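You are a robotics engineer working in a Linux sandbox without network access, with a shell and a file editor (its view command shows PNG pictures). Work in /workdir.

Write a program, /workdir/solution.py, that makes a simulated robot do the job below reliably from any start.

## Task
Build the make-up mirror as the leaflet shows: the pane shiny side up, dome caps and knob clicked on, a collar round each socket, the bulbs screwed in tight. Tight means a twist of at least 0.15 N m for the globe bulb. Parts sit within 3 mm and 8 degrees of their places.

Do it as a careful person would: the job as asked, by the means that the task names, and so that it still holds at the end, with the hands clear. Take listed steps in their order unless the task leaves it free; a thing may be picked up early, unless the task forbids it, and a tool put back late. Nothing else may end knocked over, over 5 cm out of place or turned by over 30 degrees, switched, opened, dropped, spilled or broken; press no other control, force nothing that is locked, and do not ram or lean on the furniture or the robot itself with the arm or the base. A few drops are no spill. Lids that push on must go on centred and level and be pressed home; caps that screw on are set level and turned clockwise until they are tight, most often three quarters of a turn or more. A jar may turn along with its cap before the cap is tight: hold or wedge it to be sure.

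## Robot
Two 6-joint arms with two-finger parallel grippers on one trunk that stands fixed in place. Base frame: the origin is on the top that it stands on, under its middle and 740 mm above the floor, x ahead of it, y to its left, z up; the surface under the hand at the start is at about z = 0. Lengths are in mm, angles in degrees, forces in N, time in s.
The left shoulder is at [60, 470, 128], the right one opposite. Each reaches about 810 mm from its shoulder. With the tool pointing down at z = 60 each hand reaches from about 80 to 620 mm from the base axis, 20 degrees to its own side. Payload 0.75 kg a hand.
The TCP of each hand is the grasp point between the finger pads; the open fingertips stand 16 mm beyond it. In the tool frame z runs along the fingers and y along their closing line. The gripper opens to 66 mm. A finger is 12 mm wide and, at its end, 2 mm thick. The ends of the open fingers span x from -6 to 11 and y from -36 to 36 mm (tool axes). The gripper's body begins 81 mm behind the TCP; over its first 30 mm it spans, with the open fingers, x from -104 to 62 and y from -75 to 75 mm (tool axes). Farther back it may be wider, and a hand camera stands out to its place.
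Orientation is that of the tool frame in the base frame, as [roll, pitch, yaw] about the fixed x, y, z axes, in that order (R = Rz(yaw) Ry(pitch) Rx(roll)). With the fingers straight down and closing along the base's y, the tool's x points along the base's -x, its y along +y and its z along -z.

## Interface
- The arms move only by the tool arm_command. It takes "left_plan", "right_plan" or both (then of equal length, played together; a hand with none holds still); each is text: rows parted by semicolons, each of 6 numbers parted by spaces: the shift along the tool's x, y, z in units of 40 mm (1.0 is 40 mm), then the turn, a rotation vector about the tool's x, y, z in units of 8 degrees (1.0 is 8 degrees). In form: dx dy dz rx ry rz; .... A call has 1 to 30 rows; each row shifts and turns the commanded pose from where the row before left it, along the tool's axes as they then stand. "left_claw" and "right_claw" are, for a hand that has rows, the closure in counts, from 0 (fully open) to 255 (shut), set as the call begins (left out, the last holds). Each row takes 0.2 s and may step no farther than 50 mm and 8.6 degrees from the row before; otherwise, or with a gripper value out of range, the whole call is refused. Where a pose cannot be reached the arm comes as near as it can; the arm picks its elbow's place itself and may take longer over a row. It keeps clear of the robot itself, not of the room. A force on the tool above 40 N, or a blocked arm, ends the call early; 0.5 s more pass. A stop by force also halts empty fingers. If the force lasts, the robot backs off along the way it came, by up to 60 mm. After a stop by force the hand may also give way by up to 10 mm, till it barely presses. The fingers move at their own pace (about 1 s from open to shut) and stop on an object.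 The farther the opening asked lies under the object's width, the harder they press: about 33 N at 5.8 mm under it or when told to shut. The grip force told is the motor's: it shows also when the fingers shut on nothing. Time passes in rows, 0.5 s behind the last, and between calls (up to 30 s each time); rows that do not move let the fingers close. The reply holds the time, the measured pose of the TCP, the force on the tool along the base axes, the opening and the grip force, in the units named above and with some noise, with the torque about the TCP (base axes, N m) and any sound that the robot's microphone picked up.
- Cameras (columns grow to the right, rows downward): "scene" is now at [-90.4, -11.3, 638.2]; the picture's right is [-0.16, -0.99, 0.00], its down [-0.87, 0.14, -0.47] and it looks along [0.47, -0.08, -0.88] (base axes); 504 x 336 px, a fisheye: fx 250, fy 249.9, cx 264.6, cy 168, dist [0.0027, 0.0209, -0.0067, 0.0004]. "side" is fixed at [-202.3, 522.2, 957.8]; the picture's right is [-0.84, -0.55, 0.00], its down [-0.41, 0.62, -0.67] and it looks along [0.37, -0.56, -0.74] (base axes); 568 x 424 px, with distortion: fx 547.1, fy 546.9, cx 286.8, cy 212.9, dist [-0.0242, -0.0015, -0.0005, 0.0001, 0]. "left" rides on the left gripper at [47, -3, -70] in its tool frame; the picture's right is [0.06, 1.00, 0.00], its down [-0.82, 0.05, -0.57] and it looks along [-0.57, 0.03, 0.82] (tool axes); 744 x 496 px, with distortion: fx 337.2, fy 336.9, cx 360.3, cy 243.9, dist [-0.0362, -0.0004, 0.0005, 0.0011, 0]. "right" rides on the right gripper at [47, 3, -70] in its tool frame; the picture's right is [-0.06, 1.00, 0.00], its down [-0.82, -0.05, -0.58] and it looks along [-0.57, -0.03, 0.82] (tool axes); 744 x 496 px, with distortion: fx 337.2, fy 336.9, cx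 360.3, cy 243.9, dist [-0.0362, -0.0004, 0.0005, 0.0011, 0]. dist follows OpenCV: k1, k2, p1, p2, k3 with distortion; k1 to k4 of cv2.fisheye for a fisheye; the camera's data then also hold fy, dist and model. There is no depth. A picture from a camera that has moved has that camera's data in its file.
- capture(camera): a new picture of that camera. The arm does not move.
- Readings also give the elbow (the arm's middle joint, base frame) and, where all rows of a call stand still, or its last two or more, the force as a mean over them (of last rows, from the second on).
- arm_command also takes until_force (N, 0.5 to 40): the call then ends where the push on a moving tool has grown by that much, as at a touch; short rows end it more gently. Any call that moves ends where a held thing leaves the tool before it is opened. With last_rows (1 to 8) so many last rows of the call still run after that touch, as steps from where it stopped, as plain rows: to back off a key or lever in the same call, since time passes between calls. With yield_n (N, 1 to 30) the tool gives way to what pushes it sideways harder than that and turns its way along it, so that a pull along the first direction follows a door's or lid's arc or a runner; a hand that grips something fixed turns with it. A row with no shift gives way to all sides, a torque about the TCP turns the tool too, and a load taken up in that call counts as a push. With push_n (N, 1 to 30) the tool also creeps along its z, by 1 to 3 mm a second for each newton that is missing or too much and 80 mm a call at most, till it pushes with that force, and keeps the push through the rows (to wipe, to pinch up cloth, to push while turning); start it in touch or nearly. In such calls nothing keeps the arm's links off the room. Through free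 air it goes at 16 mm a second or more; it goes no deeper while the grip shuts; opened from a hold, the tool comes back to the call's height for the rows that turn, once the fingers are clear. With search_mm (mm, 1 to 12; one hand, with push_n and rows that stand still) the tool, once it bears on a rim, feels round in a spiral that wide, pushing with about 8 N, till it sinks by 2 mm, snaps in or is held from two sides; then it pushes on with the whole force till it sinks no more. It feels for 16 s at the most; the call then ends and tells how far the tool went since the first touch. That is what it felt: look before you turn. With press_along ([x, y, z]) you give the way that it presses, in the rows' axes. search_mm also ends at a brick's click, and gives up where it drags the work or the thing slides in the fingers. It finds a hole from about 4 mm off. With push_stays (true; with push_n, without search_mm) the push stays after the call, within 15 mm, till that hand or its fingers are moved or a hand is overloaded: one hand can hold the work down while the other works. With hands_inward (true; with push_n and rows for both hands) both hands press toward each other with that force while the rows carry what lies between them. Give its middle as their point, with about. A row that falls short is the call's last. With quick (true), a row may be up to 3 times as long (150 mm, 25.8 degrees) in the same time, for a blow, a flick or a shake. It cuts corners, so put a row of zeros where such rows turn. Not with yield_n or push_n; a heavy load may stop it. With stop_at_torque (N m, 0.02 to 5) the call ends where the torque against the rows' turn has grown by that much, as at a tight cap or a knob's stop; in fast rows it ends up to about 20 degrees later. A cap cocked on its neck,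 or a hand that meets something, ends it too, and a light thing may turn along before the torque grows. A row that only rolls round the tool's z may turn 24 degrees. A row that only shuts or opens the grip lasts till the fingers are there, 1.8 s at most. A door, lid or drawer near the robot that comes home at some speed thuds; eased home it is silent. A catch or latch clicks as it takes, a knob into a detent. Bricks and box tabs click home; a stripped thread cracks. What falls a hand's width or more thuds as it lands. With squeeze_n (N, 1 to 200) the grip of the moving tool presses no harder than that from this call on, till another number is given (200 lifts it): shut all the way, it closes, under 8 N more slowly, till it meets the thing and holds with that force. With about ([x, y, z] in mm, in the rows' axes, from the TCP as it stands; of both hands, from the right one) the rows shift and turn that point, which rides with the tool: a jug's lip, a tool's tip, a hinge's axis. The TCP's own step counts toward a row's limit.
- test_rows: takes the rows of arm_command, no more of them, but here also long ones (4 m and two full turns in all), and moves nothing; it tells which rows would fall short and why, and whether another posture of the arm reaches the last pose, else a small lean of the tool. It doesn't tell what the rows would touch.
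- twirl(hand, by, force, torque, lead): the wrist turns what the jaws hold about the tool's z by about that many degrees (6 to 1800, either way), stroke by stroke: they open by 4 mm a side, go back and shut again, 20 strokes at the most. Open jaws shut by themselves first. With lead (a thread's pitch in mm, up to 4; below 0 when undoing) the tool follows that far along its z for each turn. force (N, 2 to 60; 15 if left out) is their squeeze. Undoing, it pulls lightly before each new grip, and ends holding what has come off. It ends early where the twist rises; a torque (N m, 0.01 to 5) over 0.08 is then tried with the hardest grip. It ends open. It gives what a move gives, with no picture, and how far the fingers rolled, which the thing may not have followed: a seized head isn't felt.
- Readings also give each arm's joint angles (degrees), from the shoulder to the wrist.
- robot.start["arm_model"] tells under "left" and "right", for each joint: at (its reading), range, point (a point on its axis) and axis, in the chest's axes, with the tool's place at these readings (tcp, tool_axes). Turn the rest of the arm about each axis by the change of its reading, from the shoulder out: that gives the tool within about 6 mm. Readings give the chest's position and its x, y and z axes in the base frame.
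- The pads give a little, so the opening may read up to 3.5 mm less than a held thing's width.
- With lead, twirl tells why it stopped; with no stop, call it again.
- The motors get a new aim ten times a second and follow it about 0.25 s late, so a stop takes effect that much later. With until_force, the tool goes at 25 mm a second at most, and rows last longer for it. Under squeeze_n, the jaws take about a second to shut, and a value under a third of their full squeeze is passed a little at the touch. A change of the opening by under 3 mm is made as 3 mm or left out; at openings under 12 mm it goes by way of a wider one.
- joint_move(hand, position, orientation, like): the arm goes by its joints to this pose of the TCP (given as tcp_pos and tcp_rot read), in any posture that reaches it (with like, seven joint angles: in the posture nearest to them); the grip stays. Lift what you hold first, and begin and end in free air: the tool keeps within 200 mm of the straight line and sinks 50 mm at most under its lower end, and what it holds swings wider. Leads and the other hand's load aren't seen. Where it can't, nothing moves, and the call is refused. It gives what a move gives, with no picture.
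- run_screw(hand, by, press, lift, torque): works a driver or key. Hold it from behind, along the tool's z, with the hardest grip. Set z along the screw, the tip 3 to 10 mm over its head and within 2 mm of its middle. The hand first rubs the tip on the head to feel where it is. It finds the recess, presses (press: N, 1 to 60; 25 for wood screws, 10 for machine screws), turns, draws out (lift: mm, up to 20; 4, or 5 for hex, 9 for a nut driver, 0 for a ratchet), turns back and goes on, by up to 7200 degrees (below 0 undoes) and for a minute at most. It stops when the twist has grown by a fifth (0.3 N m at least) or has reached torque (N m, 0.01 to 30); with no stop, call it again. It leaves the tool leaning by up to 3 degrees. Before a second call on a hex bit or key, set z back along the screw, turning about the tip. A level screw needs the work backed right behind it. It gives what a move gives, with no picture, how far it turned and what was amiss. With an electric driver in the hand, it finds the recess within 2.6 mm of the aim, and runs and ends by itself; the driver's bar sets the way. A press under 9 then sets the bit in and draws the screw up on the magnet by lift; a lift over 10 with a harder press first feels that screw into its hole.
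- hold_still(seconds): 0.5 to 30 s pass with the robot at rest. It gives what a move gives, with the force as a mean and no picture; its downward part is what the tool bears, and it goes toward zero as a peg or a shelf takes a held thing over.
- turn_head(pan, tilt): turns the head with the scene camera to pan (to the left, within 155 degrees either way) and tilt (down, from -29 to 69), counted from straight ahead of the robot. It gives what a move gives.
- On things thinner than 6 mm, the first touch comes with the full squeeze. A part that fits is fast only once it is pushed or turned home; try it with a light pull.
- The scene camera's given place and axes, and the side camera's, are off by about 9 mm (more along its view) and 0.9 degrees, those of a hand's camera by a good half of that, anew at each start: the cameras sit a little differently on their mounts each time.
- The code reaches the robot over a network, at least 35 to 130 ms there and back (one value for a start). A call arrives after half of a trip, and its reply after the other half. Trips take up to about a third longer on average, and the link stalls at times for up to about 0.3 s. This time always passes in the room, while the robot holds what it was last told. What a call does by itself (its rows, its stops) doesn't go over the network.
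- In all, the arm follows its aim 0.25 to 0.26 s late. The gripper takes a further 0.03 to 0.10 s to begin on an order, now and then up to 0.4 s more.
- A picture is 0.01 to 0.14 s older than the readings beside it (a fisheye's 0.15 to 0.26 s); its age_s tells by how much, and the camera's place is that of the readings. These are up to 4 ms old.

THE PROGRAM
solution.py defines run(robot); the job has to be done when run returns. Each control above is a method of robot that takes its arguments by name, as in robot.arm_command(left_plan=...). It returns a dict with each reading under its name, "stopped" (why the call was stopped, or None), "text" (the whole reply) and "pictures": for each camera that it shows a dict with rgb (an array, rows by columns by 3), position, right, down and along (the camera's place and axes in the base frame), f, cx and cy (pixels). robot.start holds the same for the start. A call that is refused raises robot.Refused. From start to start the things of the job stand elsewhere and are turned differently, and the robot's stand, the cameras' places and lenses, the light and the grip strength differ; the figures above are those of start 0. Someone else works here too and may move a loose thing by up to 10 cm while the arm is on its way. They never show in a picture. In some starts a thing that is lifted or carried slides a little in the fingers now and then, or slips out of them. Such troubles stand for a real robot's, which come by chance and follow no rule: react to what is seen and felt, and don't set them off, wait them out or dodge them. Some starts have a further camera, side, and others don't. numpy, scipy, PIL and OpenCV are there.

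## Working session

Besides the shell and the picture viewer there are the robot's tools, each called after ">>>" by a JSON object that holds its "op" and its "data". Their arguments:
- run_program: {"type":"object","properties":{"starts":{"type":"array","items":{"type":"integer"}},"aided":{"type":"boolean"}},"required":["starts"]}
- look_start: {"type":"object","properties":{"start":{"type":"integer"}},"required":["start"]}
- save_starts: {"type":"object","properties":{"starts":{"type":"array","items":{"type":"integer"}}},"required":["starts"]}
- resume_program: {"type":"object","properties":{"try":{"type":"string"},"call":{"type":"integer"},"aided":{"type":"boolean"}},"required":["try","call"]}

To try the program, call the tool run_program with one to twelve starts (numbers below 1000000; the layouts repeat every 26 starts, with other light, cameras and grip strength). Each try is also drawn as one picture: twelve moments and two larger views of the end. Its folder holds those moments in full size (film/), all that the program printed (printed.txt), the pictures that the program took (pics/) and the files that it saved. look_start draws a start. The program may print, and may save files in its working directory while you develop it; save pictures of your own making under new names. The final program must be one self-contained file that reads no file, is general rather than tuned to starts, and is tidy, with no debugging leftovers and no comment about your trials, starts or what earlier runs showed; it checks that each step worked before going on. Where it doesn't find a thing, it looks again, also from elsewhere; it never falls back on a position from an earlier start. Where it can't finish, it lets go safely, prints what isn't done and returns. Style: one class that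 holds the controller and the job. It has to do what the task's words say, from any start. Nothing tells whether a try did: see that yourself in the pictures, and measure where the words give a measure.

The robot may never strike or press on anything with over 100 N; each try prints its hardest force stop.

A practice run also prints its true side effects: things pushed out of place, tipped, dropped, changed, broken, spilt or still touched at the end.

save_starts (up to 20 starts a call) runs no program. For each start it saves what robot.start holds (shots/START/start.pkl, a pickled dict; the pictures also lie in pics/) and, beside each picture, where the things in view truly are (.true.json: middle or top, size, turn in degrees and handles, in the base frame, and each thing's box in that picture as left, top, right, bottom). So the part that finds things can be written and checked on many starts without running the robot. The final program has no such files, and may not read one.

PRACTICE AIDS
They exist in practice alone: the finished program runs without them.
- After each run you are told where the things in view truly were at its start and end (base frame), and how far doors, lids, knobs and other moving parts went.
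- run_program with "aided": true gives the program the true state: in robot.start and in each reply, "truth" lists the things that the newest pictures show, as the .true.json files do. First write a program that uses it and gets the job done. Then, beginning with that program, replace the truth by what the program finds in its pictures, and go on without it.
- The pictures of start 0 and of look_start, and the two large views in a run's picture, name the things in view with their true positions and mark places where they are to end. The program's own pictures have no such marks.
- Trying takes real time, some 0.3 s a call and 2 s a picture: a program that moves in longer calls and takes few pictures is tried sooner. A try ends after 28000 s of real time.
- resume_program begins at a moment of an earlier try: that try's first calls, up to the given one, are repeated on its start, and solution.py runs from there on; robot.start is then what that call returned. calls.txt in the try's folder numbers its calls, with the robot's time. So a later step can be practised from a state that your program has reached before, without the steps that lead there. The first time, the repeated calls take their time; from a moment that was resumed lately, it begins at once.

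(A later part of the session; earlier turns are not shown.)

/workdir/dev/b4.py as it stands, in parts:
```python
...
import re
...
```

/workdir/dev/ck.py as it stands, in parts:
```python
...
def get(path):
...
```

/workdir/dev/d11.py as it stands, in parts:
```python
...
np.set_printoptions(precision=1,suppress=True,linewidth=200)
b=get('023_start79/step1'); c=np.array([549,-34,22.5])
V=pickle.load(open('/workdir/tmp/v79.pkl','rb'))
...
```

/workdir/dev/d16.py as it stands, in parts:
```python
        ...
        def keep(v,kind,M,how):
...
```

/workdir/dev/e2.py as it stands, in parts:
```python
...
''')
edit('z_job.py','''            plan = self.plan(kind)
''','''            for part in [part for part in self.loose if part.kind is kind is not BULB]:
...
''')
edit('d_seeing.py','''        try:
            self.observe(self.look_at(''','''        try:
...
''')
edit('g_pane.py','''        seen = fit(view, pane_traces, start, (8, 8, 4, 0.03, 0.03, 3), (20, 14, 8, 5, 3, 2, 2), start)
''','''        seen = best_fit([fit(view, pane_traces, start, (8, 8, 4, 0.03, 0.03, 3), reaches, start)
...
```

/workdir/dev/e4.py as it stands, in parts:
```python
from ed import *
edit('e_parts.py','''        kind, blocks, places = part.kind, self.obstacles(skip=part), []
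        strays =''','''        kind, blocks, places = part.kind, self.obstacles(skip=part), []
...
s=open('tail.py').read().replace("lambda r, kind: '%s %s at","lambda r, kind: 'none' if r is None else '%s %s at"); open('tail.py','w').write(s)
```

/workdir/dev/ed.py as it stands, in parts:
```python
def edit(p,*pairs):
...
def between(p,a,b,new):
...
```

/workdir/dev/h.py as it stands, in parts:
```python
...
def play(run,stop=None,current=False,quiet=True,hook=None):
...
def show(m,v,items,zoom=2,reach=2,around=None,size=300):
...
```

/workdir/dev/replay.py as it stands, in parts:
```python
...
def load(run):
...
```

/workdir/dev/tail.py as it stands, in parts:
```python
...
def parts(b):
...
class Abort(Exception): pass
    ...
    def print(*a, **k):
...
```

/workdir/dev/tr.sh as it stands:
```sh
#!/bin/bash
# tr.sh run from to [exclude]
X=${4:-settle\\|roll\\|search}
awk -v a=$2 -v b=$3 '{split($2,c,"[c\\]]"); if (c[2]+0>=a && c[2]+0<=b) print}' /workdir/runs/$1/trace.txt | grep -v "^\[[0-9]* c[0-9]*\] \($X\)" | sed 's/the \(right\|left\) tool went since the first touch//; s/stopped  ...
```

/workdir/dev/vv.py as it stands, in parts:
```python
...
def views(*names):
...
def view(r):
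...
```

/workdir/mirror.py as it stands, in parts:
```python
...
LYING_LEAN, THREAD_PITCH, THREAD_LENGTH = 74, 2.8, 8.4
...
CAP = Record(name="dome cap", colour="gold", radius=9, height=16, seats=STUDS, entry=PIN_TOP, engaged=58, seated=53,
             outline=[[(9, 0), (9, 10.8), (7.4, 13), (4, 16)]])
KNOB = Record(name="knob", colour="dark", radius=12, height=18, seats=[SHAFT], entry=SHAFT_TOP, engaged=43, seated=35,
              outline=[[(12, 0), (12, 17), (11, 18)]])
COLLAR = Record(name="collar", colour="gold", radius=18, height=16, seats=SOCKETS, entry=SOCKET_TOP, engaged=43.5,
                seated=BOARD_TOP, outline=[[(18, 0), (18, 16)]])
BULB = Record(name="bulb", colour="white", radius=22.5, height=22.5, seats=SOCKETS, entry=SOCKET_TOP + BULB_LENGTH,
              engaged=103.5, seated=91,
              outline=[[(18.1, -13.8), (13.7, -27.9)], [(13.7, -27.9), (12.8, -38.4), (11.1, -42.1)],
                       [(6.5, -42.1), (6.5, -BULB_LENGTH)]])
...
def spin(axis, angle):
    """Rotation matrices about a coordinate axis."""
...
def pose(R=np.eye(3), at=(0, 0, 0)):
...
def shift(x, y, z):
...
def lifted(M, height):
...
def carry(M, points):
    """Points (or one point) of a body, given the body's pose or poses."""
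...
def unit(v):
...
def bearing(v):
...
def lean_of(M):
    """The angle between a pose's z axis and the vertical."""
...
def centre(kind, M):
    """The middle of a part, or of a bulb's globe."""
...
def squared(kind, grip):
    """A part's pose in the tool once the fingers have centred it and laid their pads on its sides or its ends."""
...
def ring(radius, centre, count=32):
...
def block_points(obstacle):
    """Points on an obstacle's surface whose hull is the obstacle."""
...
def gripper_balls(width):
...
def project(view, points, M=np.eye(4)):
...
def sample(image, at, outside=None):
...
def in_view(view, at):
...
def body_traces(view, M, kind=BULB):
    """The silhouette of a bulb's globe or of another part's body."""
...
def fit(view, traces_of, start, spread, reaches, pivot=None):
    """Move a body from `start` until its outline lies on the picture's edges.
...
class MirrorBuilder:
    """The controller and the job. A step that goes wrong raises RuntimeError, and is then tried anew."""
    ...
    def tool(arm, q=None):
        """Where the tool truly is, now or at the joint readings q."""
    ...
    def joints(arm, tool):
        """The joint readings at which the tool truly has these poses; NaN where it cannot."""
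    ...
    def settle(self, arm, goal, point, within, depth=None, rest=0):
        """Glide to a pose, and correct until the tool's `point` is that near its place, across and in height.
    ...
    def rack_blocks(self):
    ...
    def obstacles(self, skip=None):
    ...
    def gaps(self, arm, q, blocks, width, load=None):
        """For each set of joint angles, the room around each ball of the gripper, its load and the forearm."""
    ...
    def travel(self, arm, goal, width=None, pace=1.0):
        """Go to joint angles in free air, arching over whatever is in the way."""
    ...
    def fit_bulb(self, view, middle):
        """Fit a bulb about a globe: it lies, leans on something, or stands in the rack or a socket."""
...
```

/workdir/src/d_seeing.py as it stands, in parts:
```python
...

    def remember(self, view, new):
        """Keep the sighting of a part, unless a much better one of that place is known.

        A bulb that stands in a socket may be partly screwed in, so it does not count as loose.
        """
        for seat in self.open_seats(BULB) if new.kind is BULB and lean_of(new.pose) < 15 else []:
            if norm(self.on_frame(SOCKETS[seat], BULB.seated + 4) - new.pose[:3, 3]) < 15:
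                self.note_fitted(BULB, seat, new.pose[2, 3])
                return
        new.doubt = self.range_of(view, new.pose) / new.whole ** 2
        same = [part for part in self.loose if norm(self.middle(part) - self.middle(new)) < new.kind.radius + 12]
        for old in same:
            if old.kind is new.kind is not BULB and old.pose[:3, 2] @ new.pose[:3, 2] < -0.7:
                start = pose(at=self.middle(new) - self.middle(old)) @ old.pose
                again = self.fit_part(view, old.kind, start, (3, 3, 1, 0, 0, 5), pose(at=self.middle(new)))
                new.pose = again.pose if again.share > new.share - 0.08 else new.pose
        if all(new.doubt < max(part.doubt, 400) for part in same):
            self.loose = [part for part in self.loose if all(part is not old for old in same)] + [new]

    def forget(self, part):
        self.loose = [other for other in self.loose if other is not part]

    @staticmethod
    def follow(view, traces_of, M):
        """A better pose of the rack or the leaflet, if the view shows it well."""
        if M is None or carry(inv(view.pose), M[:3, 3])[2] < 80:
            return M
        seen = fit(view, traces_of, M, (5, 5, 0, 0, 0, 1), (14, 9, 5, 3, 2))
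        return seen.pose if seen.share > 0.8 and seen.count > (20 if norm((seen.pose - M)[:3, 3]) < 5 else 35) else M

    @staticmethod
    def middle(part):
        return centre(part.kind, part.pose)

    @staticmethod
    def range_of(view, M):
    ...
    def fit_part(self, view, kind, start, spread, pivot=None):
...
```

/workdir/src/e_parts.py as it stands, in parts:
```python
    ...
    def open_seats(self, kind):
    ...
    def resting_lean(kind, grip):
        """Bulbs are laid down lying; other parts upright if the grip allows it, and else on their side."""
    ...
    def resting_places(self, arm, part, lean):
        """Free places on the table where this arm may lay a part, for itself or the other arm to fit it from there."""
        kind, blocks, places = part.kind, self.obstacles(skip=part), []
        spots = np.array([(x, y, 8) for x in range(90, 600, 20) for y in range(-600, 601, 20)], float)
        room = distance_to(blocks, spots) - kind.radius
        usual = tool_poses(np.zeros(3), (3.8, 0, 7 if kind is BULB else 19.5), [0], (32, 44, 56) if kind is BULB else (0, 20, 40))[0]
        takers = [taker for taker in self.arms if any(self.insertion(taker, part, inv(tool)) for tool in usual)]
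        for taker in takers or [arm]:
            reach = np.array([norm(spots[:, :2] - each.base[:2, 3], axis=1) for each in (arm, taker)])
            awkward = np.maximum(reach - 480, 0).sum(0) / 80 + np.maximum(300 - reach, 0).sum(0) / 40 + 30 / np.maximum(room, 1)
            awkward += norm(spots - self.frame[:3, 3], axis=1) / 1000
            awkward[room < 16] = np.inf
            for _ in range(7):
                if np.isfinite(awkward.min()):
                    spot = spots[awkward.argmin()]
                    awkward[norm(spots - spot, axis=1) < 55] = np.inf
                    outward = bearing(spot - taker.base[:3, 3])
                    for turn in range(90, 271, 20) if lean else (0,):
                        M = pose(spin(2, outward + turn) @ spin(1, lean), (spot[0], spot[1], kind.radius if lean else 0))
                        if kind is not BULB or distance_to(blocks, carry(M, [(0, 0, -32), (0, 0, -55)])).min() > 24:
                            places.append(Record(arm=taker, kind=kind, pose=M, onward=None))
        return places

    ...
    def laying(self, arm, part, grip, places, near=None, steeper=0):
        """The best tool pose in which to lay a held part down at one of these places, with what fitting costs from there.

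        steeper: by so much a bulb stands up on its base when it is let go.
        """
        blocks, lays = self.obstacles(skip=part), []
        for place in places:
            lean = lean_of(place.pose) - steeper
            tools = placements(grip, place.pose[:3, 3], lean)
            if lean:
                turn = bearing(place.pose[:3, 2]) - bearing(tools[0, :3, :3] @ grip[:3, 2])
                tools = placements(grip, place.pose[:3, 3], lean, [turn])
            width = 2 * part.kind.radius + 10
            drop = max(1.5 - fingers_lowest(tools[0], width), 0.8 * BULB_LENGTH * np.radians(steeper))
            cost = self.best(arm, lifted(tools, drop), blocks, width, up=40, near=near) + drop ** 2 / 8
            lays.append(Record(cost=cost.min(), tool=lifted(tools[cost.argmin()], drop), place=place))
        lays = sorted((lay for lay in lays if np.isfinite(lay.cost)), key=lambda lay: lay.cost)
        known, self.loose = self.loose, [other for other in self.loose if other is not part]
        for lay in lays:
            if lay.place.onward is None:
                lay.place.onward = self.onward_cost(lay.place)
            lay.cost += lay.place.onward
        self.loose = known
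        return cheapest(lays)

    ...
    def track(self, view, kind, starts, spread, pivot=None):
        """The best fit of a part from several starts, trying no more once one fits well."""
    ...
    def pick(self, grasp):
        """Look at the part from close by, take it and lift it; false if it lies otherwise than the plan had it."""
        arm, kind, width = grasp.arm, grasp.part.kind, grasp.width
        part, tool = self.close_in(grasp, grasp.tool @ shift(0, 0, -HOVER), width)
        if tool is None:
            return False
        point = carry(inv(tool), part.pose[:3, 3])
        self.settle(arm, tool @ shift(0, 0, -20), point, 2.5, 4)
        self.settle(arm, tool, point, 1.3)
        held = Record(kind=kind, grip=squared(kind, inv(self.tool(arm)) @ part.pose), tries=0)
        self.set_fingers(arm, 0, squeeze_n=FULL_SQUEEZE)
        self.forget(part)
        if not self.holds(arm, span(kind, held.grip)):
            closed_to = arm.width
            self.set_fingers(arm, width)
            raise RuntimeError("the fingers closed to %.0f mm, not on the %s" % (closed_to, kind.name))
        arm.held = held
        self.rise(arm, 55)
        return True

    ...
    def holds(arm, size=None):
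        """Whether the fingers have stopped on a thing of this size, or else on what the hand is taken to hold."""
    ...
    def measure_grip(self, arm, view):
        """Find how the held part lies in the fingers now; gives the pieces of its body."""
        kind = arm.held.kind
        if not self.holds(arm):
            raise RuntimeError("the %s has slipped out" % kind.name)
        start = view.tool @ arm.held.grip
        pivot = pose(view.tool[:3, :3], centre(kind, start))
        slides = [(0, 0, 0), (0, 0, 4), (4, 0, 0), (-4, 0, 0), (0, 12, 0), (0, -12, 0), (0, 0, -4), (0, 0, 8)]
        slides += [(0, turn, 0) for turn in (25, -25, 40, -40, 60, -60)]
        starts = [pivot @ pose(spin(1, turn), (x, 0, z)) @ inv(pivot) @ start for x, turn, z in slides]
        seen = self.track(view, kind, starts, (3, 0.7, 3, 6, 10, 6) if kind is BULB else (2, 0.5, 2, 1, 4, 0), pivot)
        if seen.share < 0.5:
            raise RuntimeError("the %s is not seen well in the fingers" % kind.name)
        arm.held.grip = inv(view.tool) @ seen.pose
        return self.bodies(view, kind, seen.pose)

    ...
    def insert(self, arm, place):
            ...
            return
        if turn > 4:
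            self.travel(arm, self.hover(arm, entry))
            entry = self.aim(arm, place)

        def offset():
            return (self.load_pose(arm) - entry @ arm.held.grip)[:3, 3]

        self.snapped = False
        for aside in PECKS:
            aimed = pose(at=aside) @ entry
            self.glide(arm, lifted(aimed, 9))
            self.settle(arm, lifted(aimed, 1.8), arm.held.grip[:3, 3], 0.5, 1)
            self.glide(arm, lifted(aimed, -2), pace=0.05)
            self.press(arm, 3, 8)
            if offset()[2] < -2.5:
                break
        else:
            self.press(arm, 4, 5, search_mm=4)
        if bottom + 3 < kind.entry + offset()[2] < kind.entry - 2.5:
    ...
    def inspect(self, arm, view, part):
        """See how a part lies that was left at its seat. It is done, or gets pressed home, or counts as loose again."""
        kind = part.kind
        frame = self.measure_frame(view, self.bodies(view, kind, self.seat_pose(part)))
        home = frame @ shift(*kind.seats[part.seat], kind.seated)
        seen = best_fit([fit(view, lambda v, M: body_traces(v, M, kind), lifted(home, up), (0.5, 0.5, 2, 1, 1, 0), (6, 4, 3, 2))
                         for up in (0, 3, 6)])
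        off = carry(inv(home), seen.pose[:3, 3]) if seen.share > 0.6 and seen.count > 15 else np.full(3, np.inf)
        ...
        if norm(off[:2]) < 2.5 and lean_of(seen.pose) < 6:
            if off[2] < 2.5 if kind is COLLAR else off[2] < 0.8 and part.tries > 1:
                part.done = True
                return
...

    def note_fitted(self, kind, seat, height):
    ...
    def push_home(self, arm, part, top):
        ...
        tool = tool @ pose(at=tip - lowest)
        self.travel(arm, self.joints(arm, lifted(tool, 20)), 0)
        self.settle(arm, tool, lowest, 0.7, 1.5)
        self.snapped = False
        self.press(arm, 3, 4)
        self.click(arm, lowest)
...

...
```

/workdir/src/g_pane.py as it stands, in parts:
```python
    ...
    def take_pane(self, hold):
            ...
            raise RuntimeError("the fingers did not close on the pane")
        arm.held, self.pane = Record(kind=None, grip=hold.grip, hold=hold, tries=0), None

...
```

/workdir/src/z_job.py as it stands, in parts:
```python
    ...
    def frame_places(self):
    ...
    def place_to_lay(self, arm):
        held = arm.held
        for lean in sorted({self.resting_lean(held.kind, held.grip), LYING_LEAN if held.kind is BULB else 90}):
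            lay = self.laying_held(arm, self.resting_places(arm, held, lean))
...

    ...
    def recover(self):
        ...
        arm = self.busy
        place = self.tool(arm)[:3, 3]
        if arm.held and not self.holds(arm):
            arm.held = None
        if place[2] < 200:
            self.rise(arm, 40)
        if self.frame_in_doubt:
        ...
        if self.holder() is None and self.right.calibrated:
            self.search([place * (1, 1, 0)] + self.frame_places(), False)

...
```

View /workdir/tmp/a.png

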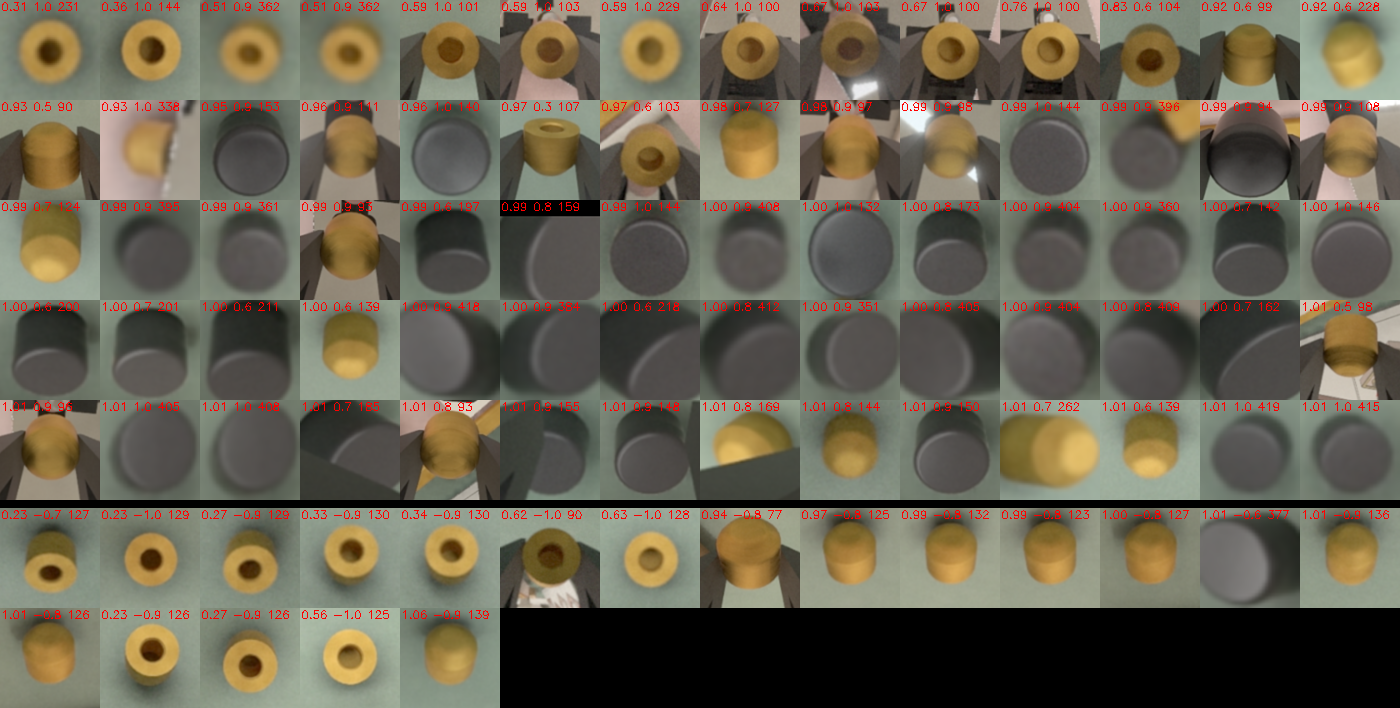

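```bash
cd /workdir; W=150 dev/tr.sh 026_start29 484 530 'track\|glance\|search' | head -30; echo; W=150 dev/tr.sh 026_start32 655 692 'track\|glance\|search' | head -30; echo; W=330 dev/tr.sh 026_start40 620 1060 'track\|glance\|settle\|roll\|press\|measure\|tighten\|screw\|insert\|pick' | sed 's/coll([^)]*) *//g' | awk '{k=$0; sub(/^[^ ]* /,"",k)} k!=p {print} {p=k}' | head -30
```

```text
[c487] settle [-0.3 0.7 -0.04]
[c489] press 3 [ 0.21 -0.85 39.76] F [ 0.25 -0.69 5.3 ] w 34.8 
[c490] press 4 [ 1.2 -1.82 31.67] F [-0.27 0.42 6.47] w 34.8 
[c493] measure_frame [310.73 70.44 0.18] -91.08
[c493] inspect collar 1 done True
[c493] insert DONE seat 1
[c493] plan collar right at [ 9. -229. -1.] lean 0 tilt 40 cost 11.0 
[c497] settle [ 1.81 1.01 -0.74]
[c502] !! the right arm stays 4 mm off its goal
[c503] plan collar right at [ 10. -227. -1.] lean 0 tilt 40 cost 11.7 
[c506] settle [-0.2 0.33 1.33]
[c512] !! the right arm stays 3 mm off its goal
[c513] plan collar right at [ 9. -227. -1.] lean 0 tilt 40 cost 14.1 
[c516] settle [-0.7 0.67 -0.36]
[c522] settle [1.3 0.8 0.79]
[c524] pick True w 34.3
[c526] measure_grip [-1.13 -0.08 17.94] [ 0.65 0. -0.76]
[c526] measure_frame [310.28 70.87 -0.01] -90.88

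[c656] measure_grip [ 2.75 0.15 18.2 ] [ 0.24 -0. -0.97]
[c656] measure_frame [356.05 48.24 -0.14] -89.53
[c663] settle [-0.28 -0.26 0.96]
[c665] press 3 [ 0.68 -0.04 33.8 ] F [ 0.13 -0.37 4.61] w 34.7 
[c668] measure_frame [356.56 48.15 -0.23] -89.41
[c668] inspect collar 0 done True
[c668] insert DONE seat 0
[c668] checkpoint step5
[c668] plan bulb right at [ 341. -202. 22.] lean 71 tilt 24 cost 6.2 
[c672] settle [-0.9 0.48 -0.17]
[c676] !! the right arm stays 4 mm off its goal
[c677] plan bulb right at [ 341. -202. 23.] lean 70 tilt 32 cost 7.9 
[c680] settle [ 0.03 0.46 -0.95]
[c684] !! the right arm stays 6 mm off its goal
[c685] plan bulb right at [ 341. -202. 23.] lean 71 tilt 0 cost 6.5 relay [ 310. -200. 22.5]
[c688] settle [ 1.51 -0.1 0.64]
[c689] settle [-0.39 1.08 0.1 ]
[c691] pick True w 43.2
[c692] DROP bulb [ 338.96 -202.59 53.64] 73.6433344189115

[c625] DROP bulb [ 172.9 -334.4 53.55] 57.85077665364906
[c629] !! the bulb has slipped out
[c637] search bulb(303,-234,23|69) bulb(221,-119,23|70) bulb(464,-91,65|3) bulb(601,-231,21|74) bulb(461,-241,66|2)
[c637] plan bulb right at [ 303. -234. 23.] lean 69 tilt 32 cost 1.8 
[c692] plan bulb right at [464. -91. 65.] lean 3 tilt 40 cost 2.6 
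[c699] DROP bulb [462.57 -90.21 119.35] 2.038660421568785
[c703] !! the bulb has slipped out
[c711] search bulb(221,-119,23|70) bulb(601,-231,21|74) bulb(461,-241,66|2) bulb(464,-92,65|1)
[c711] plan bulb right at [464. -92. 65.] lean 1 tilt 40 cost 2.7 
[c786] plan bulb right at [ 461. -241. 66.] lean 2 tilt 32 cost 3.0 
[c839] plan bulb left at [ 221. -119. 23.] lean 70 tilt 32 cost 4.1 
[c893] plan bulb right at [ 601. -231. 21.] lean 74 tilt 32 cost 11.0 relay [190. -40. 22.5]
[c914] plan bulb left at [185. -38. 23.] lean 70 tilt 32 cost 4.4 
[c1005] search 
[c1005] !! a bulb is not to be found
[c1012] search 
[c1041] search bulb(163,-339,23|71)
[c1041] plan bulb right at [ 163. -339. 23.] lean 71 tilt 16 cost 9.9 relay [150. -80. 22.5]
[c1055] plan bulb left at [149. -83. 23.] lean 70 tilt 32 cost 5.2 
```

```bash
cd /workdir/dev; export OMP_NUM_THREADS=1; cat > d9.py <<'EOF'
from h import *
run,stop,first=sys.argv[1],int(sys.argv[2]),int(sys.argv[3]); c=np.array(eval(sys.argv[4]),float); keep=[]
def hook(m,box):
    sb=m.MirrorBuilder.spot_bulbs
    def g(s,view,*a):
        r=sb(s,view,*a); n=box.R.n
        at=m.project(view,c)
        if n>=first and 0<at[0]<744 and 0<at[1]<496 and m.carry(inv(view.pose),c)[2]>0 and not a:
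            im=np.clip(view.image[...,::-1]-6,0,255).astype(np.uint8).copy(); cv2.drawContours(im,cv2.findContours(view.hidden,cv2.RETR_LIST,cv2.CHAIN_APPROX_NONE)[0],-1,(255,0,255),1)
            im=cv2.copyMakeBorder(im,90,90,90,90,0)[int(at[1]):int(at[1])+180,int(at[0]):int(at[0])+180].copy()
            g=m.fit(view,m.body_traces,m.pose(at=c),(10,10,10,0,0,0),(8,5,3,2)); t=s.fit_bulb(view,g.pose[:3,3])
            cv2.putText(im,'%d %s %.2f/%.2f %.2f/%.2f'%(n,'Y' if any(norm(x.pose[:3,3]-c)<20 for x in r) else '-',g.share,g.whole,t.share,t.whole),(2,14),0,.36,(0,255,255),1); keep.append(im)
        return r
    m.MirrorBuilder.spot_bulbs=g
box=play(run,stop=stop,hook=hook)
keep+=[keep[0]*0]*(-len(keep)%8); cv2.imwrite('/workdir/tmp/a.png',np.vstack([np.hstack(keep[i:i+8]) for i in range(0,len(keep),8)]))
EOF
python d9.py 026_start40 1042 626 '(163,-339,22.5)' & python b4.py 026_start32 672 685 | cut -c1-140; wait
```

```text
672 7 [ 6.1  1.1 22.5] {} [339.9, -194.1, 48.5] [1.3, 1.0, -2.1] 64.9 
673 6 [-0.6 -1.2 20. ] {} [337.6, -199.9, 34.9] [7.2, 8.2, 4.2] 64.6 
674 6 [0.1 0.2 3.5] {} [337.4, -200.1, 34.9] [3.6, 5.1, 8.4] 64.6 
675 6 [-0.   0.1  3.4] {} [337.3, -200.3, 35.1] [6.5, 9.3, 11.5] 64.6 
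676 6 [-0.2  0.1  3.4] {} [337.0, -200.7, 34.5] [6.0, 8.1, 16.0] 64.6 
677 5 [ 17.4   0.1 -42.5] {} [333.3, -203.2, 61.3] [0.7, 0.9, -7.8] 64.9 
678 6 [-25.7   4.5 -11. ] {'right_claw': 4} [348.2, -179.2, 69.8] [-10.4, -13.3, -0.8] 64.9 
679 capture
680 7 [ 1.   2.8 23.6] {} [340.3, -189.9, 46.3] [0.8, 0.2, -1.4] 64.9 
681 6 [ 0.3 -0.3 19.7] {} [335.1, -197.5, 35.6] [-1.7, 0.2, 3.4] 64.6 
682 6 [-0.6 -1.3  3.9] {} [335.1, -197.6, 35.3] [-1.2, 2.5, 9.8] 64.6 
683 6 [-0.6 -1.2  3.7] {} [335.2, -197.5, 35.4] [-1.7, 4.1, 14.3] 64.4 
684 6 [-0.5 -1.2  3.8] {} [335.3, -197.6, 35.4] [-2.2, 4.6, 18.3] 64.4 
```

View /workdir/tmp/a.png

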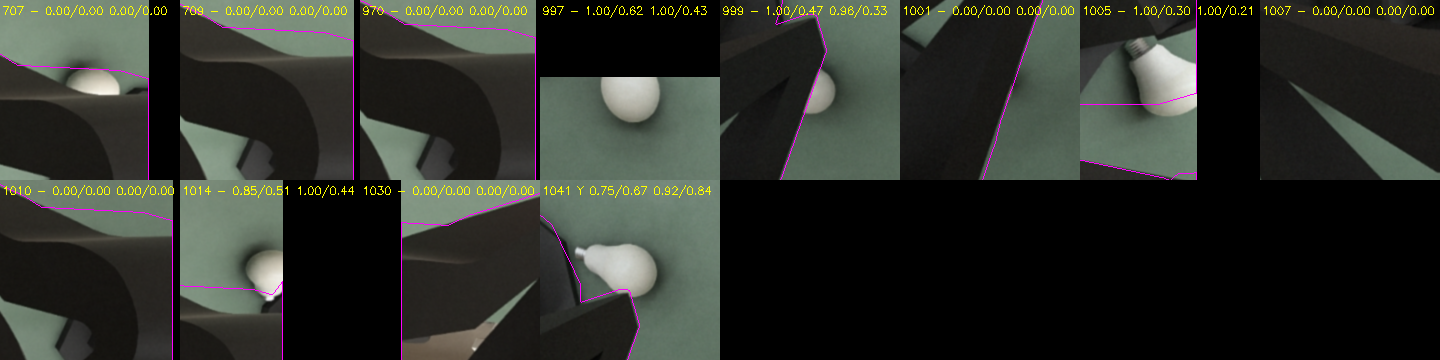

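```bash
cd /workdir/dev; export OMP_NUM_THREADS=1; cat > d18.py <<'EOF'
from h import *
run,stop=sys.argv[1],int(sys.argv[2])
box=play(run,stop=stop); m=box.m; b=box.b; arm=b.busy; v=box.views[-1]
im=np.clip(v.image[...,::-1]-6,0,255).astype(np.uint8).copy()
T=b.tool(arm); part=min(b.loose,key=lambda p:norm(p.pose[:3,3]-T[:3,3])); blocks=b.obstacles(skip=part)
g=b.gaps(arm,arm.q,blocks,arm.width)[0]; B=m.gripper_balls(arm.width)
for i in np.argsort(g)[:5]: print(i,g[i].round(1),B[i] if i<len(B) else 'forearm',m.carry(T,B[min(i,len(B)-1),:3]))
print(arm.q,m.parts(b),b.rack[:3,3],m.bearing(b.rack[:3,0]),T)
for p in m.carry(T,m.FINGER_CORNERS*(1,arm.width/66,1)): cv2.circle(im,tuple(map(int,m.project(v,p))),2,(0,0,255),-1)
for o in b.rack_blocks():
    for p in m.block_points(o): cv2.circle(im,tuple(map(int,m.project(v,p))),1,(255,0,0),-1)
cv2.imwrite('/workdir/tmp/a.png',im)
EOF
python d18.py 026_start32 684
```

```text
10 2.1 [  0.  -34.2   6.    4. ] [ 372.75 -208.73   26.79]
12 5.7 [  3.  -36.2  -4.    7.5] [ 375.53 -207.     36.91]
8 5.9 [  1.  -33.2  13.5   2.2] [ 370.03 -212.76   20.91]
11 6.1 [  7.  -34.2   6.    4. ] [ 370.39 -214.21   30.45]
9 8.0 [  7.  -33.2  13.5   2.2] [ 368.01 -217.46   24.05]
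[ 49.68  35.99  80.7   -9.7   96.01 -13.53] bulb(644,-320,21|70) bulb(534,-482,20|70) bulb(477,-399,21|69) bulb(456,-366,48|72) bulb(104,-227,23|70) bulb(324,-312,23|78) bulb(341,-202,23|71) [ 443.66 -270.67    0.  ] 0.4881728831125863 [[  -0.34   -0.92   -0.19  342.42]
 [  -0.78    0.39   -0.49 -192.51]
 [   0.52   -0.01   -0.85   31.54]
 [   0.      0.      0.      1.  ]]
```

View /workdir/tmp/a.png

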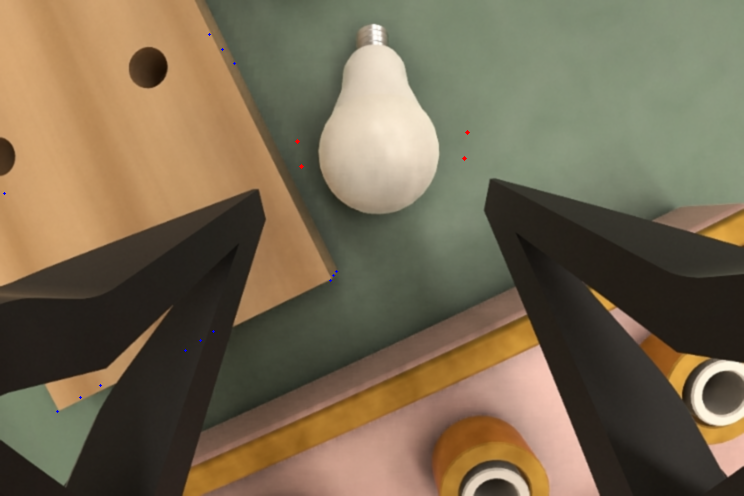

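```bash
cd /workdir/dev; export OMP_NUM_THREADS=1; cat > d19.py <<'EOF'
from h import *
keep=[]
def hook(m,box):
    B=m.MirrorBuilder; f=B.inspect
    def g(s,arm,view,part):
        kind=part.kind; home=s.frame@m.shift(*kind.seats[part.seat],kind.seated)
        if kind is not m.COLLAR:
          for up in 0,3,6:
            t=m.fit(view, lambda v, M: m.body_traces(v, M, kind), m.lifted(home, up), (0.5, 0.5, 2, 1, 1, 0), (6, 4, 3, 2))
            print(box.R.n,up,t.count,'%.2f'%t.share,m.carry(inv(home),t.pose[:3,3]),'%.1f'%m.lean_of(t.pose),file=sys.__stdout__)
          keep.append(cv2.resize(show(m,view,[(lambda v,M:m.body_traces(v,M,kind),home)],zoom=4,around=home[:3,3]+(0,0,8),size=150),(300,300)))
        return f(s,arm,view,part)
    B.inspect=g
play('026_start35',stop=330,hook=hook); cv2.imwrite('/workdir/tmp/a.png',np.hstack(keep))
EOF
python d19.py; grep -h "inspect dome\|inspect knob" ../runs/02[2-6]*/trace.txt | awk '{print $NF}' | sort | uniq -c
```

```text
291 0 44 0.77 [0.7  0.46 0.13] 0.1
291 3 43 0.75 [0.57 0.37 1.1 ] 0.0
291 6 41 0.72 [0.41 0.25 2.23] 0.2
312 0 46 0.92 [-0.26 -0.16 -0.05] 0.0
312 3 45 0.90 [-0.03 -0.14  0.37] 0.1
312 6 47 0.94 [ 0.14 -0.17  0.73] 0.2
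328 0 45 0.90 [-0.57 -0.3   1.57] 0.1
328 3 45 0.90 [-0.35 -0.26  1.98] 0.1
328 6 43 0.86 [-0.13 -0.22  2.53] 0.1
      2 False
      2 True
```

View /workdir/tmp/a.png

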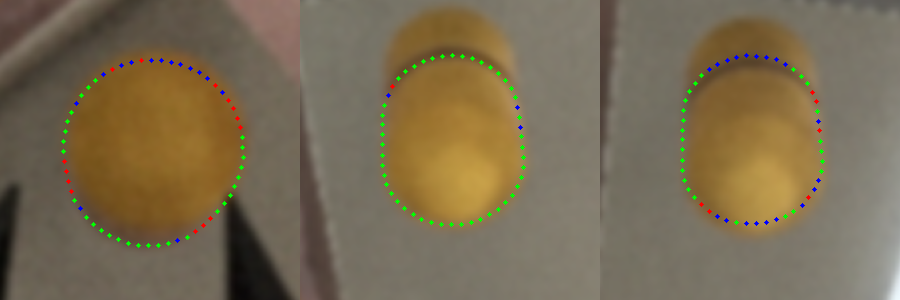

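```bash
cd /workdir/dev; export OMP_NUM_THREADS=1; cat > e5.py <<'EOF'
from ed import *
between('d_seeing.py','    def remember','    def forget','''    def remember(self, view, new):
        """Keep the sighting of a part, unless a much better one of that place is known.

        A part that sits in its seat may be fast there, so it does not count as loose.
        """
        kind, middle = new.kind, self.middle(new)
        same = [part for part in self.loose if norm(self.middle(part) - middle) < kind.radius + 12]
        for old in same:
            if old.kind is kind is not BULB and old.pose[:3, 2] @ new.pose[:3, 2] < -0.7:
                again = self.fit_part(view, kind, pose(at=middle - self.middle(old)) @ old.pose, (3, 3, 1, 0, 0, 5), pose(at=middle))
                new = again if again.share > new.share - 0.08 else new
        new = self.righted(view, new, (3, 3, 1, 0, 0, 5), pose(at=middle))
        x, y, height = carry(inv(self.frame), new.pose[:3, 3])
        for seat in self.open_seats(kind) if lean_of(new.pose) < 15 and height < kind.engaged + 3 else []:
            if norm(kind.seats[seat] - (x, y)) < kind.radius / 2:
                self.note_fitted(kind, seat, height)
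                return
        new.doubt = self.range_of(view, new.pose) / new.whole ** 2
        if all(new.doubt < max(part.doubt, 400) for part in same):
            self.loose = [part for part in self.loose if all(part is not old for old in same)] + [new]

    def righted(self, view, seen, spread, pivot):
        """A cap or the knob has much the same outline end for end: take the way round that the dark bore tells."""
        kind, facing = seen.kind, unit(view.pose[:3, 3] - self.middle(seen)) @ seen.pose[:3, 2]
        if kind is COLLAR or kind is BULB or abs(facing) < 0.55 or self.range_of(view, seen.pose) > 300:
            return seen
        turned = self.fit_part(view, kind, seen.pose @ pose(spin(1, 180), (0, 0, kind.height)), spread, pivot)
        bore_first, top_first = (turned, seen) if facing > 0 else (seen, turned)
        middles = np.array([[(x, y, 0)] for x in range(-3, 4) for y in range(-3, 4)])
        inside, around = (project(view, middles + ring(radius, (0, 0, 0), 12), bore_first.pose) for radius in (2, 5.5))
        shade = np.sort(sample(view.masks["bright"], inside) / sample(view.masks["bright"], around), axis=1)[:, -2].min()
        chosen = bore_first if shade < 0.85 else top_first
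        return chosen if chosen.share > 0.55 and in_view(view, inside.reshape(-1, 2)).all() else seen

''')
edit('e_parts.py','''        seen = self.track(view, kind, starts, (3, 0.7, 3, 6, 10, 6) if kind is BULB else (2, 0.5, 2, 1, 4, 0), pivot)
''','''        spread = (3, 0.7, 3, 6, 10, 6) if kind is BULB else (2, 0.5, 2, 1, 4, 0)
        seen = self.righted(view, self.track(view, kind, starts, spread, pivot), spread, pivot)
''',
'''            if off[2] < 2.5 if kind is COLLAR else off[2] < 0.8 and part.tries > 1:
''','''            if off[2] < 2.5 and (kind is COLLAR or part.tries > 2):
''',
'''        self.travel(arm, self.joints(arm, lifted(tool, 20)), 0)
        self.settle(arm, tool, lowest, 0.7, 1.5)
        self.snapped = False
''','''        self.snapped = False
        self.travel(arm, self.joints(arm, lifted(tool, 20)), 0)
        self.settle(arm, tool, lowest, 0.7, 1.5)
''',
'''        held = Record(kind=kind, grip=squared(kind, inv(self.tool(arm)) @ part.pose), tries=0)
''','''        held = Record(kind=kind, grip=squared(kind, inv(self.tool(arm)) @ part.pose), origin=part.pose, tries=0)
''',
'''                    for turn in range(90, 271, 20) if lean else (0,):
                        M = pose(spin(2, outward + turn) @ spin(1, lean), (spot[0], spot[1], kind.radius if lean else 0))
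''','''                    height = {0: 0, 180: kind.height}.get(lean, kind.radius)
                    for turn in range(90, 271, 20) if lean % 180 else (0,):
                        M = pose(spin(2, outward + turn) @ spin(1, lean), (spot[0], spot[1], height))
''','''            if lean:
                turn = bearing(''','''            if 1 < lean < 179:
                turn = bearing(''')
edit('g_pane.py','Record(kind=None, grip=hold.grip, hold=hold, tries=0), None','Record(kind=None, grip=hold.grip, hold=hold, origin=self.pane, tries=0), None')
edit('z_job.py','''sorted({self.resting_lean(held.kind, held.grip), LYING_LEAN if held.kind is BULB else 90}):''','''[LYING_LEAN] if held.kind is BULB else sorted({self.resting_lean(held.kind, held.grip), 90, 180}):''',
'''        place = self.tool(arm)[:3, 3]
        if arm.held and not self.holds(arm):
            arm.held = None
        if place[2] < 200:
''','''        places = [self.tool(arm)[:3, 3]]
        if arm.held and not self.holds(arm):
            places.append(arm.held.origin[:3, 3])
            arm.held = None
        if places[0][2] < 200:
''','[place * (1, 1, 0)] + self.frame_places()','[place * (1, 1, 0) for place in places] + self.frame_places()')
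EOF
python e5.py; cd ..; python build.py drops; cd dev; cat > d17.py <<'EOF'
from ck import *
D=sum((pickle.load(open(f'/workdir/tmp/bore{i}.pkl','rb')) for i in (1,2,3)),[])
b=get('023_start79/step1'); R=[]
for run,n,how,name,M,w in D:
    v=Record(**w); kind=CAP if name[0]=='d' else KNOB; v.masks['bright']=np.maximum(v.masks['bright'],.01)
    s=Record(kind=kind,pose=M,share=.9,whole=.9); c=centre(kind,M)
    t=b.righted(v,s,(3,3,1,0,0,5) if how=='table' else (2,2,2,3,3,3),pose(at=c))
    if t is not s: R.append((run,n,how,norm(c-v.pose[:3,3]),v,unit(v.pose[:3,3]-c)@t.pose[:3,2],t.share))
keep=[]
for run,n,how,d,v,f,sh in R:
    k=int(np.clip(6000/d,14,60)); im=np.clip(v.image[64-k:64+k,64-k:64+k,::-1]-6,0,255)
    im=(255*(cv2.resize(im,(100,100),interpolation=cv2.INTER_CUBIC).clip(0)/255)**.7).clip(0,255).astype(np.uint8); cv2.putText(im,'%s %d %s'%(run[-2:],n,'bore' if f<0 else 'top'),(1,10),0,.37,(0,0,255),1); keep.append(im)
keep+=[keep[0]*0]*(-len(keep)%14); cv2.imwrite('/workdir/tmp/a.png',np.vstack([np.hstack(keep[i:i+14]) for i in range(0,len(keep),14)])); print(len(D),len(R))
EOF
python d17.py
```

```text
614 44
```

View /workdir/tmp/a.png

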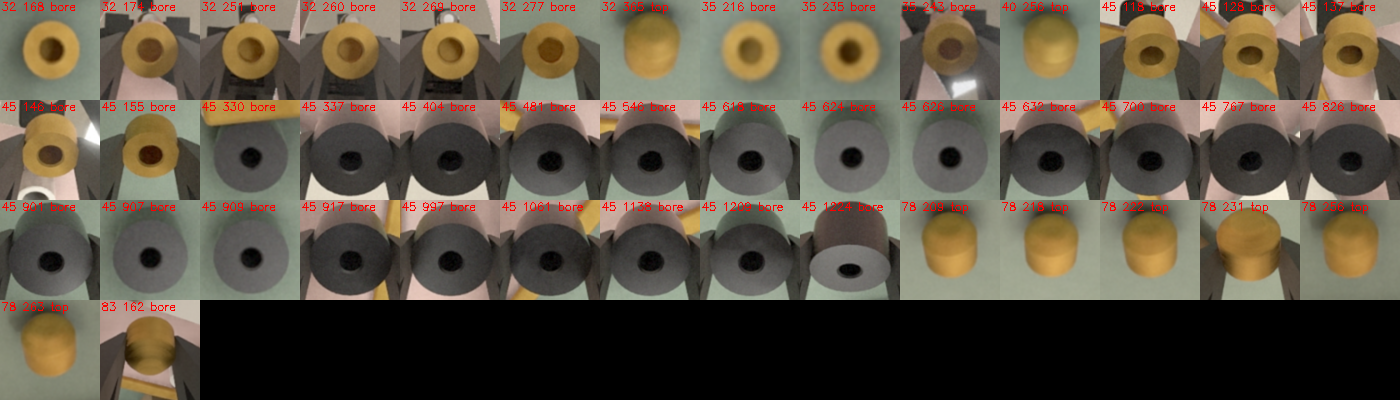

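```bash
cd /workdir; ls; wc -l src/*; cat build.py; cat dev/d17.py; grep -n "righted" -r src
```

```text
build.py
dev
exp
mirror.py
pics
runs
shots
solution.py
src
src_v1
src_v2
start0
tmp
   342 src/a_geometry.py
   335 src/b_vision.py
   307 src/c_motion.py
   373 src/d_seeing.py
   453 src/e_parts.py
   104 src/f_bulbs.py
   201 src/g_pane.py
   127 src/z_job.py
  2242 total
import sys,glob
s=''.join(open(f).read() for f in sorted(glob.glob('/workdir/src/*.py')))
open('/workdir/mirror.py','w').write(s)
if sys.argv[1]!='final':
    s+='\n\n'+open('/workdir/dev/tail.py').read()+'\n'+open('/workdir/exp/%s.py'%sys.argv[1]).read()
open('/workdir/solution.py','w').write(s)
from ck import *
D=sum((pickle.load(open(f'/workdir/tmp/bore{i}.pkl','rb')) for i in (1,2,3)),[])
b=get('023_start79/step1'); R=[]
for run,n,how,name,M,w in D:
    v=Record(**w); kind=CAP if name[0]=='d' else KNOB; v.masks['bright']=np.maximum(v.masks['bright'],.01)
    s=Record(kind=kind,pose=M,share=.9,whole=.9); c=centre(kind,M)
    t=b.righted(v,s,(3,3,1,0,0,5) if how=='table' else (2,2,2,3,3,3),pose(at=c))
    if t is not s: R.append((run,n,how,norm(c-v.pose[:3,3]),v,unit(v.pose[:3,3]-c)@t.pose[:3,2],t.share))
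keep=[]
for run,n,how,d,v,f,sh in R:
    k=int(np.clip(6000/d,14,60)); im=np.clip(v.image[64-k:64+k,64-k:64+k,::-1]-6,0,255)
    im=(255*(cv2.resize(im,(100,100),interpolation=cv2.INTER_CUBIC).clip(0)/255)**.7).clip(0,255).astype(np.uint8); cv2.putText(im,'%s %d %s'%(run[-2:],n,'bore' if f<0 else 'top'),(1,10),0,.37,(0,0,255),1); keep.append(im)
keep+=[keep[0]*0]*(-len(keep)%14); cv2.imwrite('/workdir/tmp/a.png',np.vstack([np.hstack(keep[i:i+14]) for i in range(0,len(keep),14)])); print(len(D),len(R))
src/e_parts.py:296:        seen = self.righted(view, self.track(view, kind, starts, spread, pivot), spread, pivot)
src/d_seeing.py:224:        new = self.righted(view, new, (3, 3, 1, 0, 0, 5), pose(at=middle))
src/d_seeing.py:234:    def righted(self, view, seen, spread, pivot):
```

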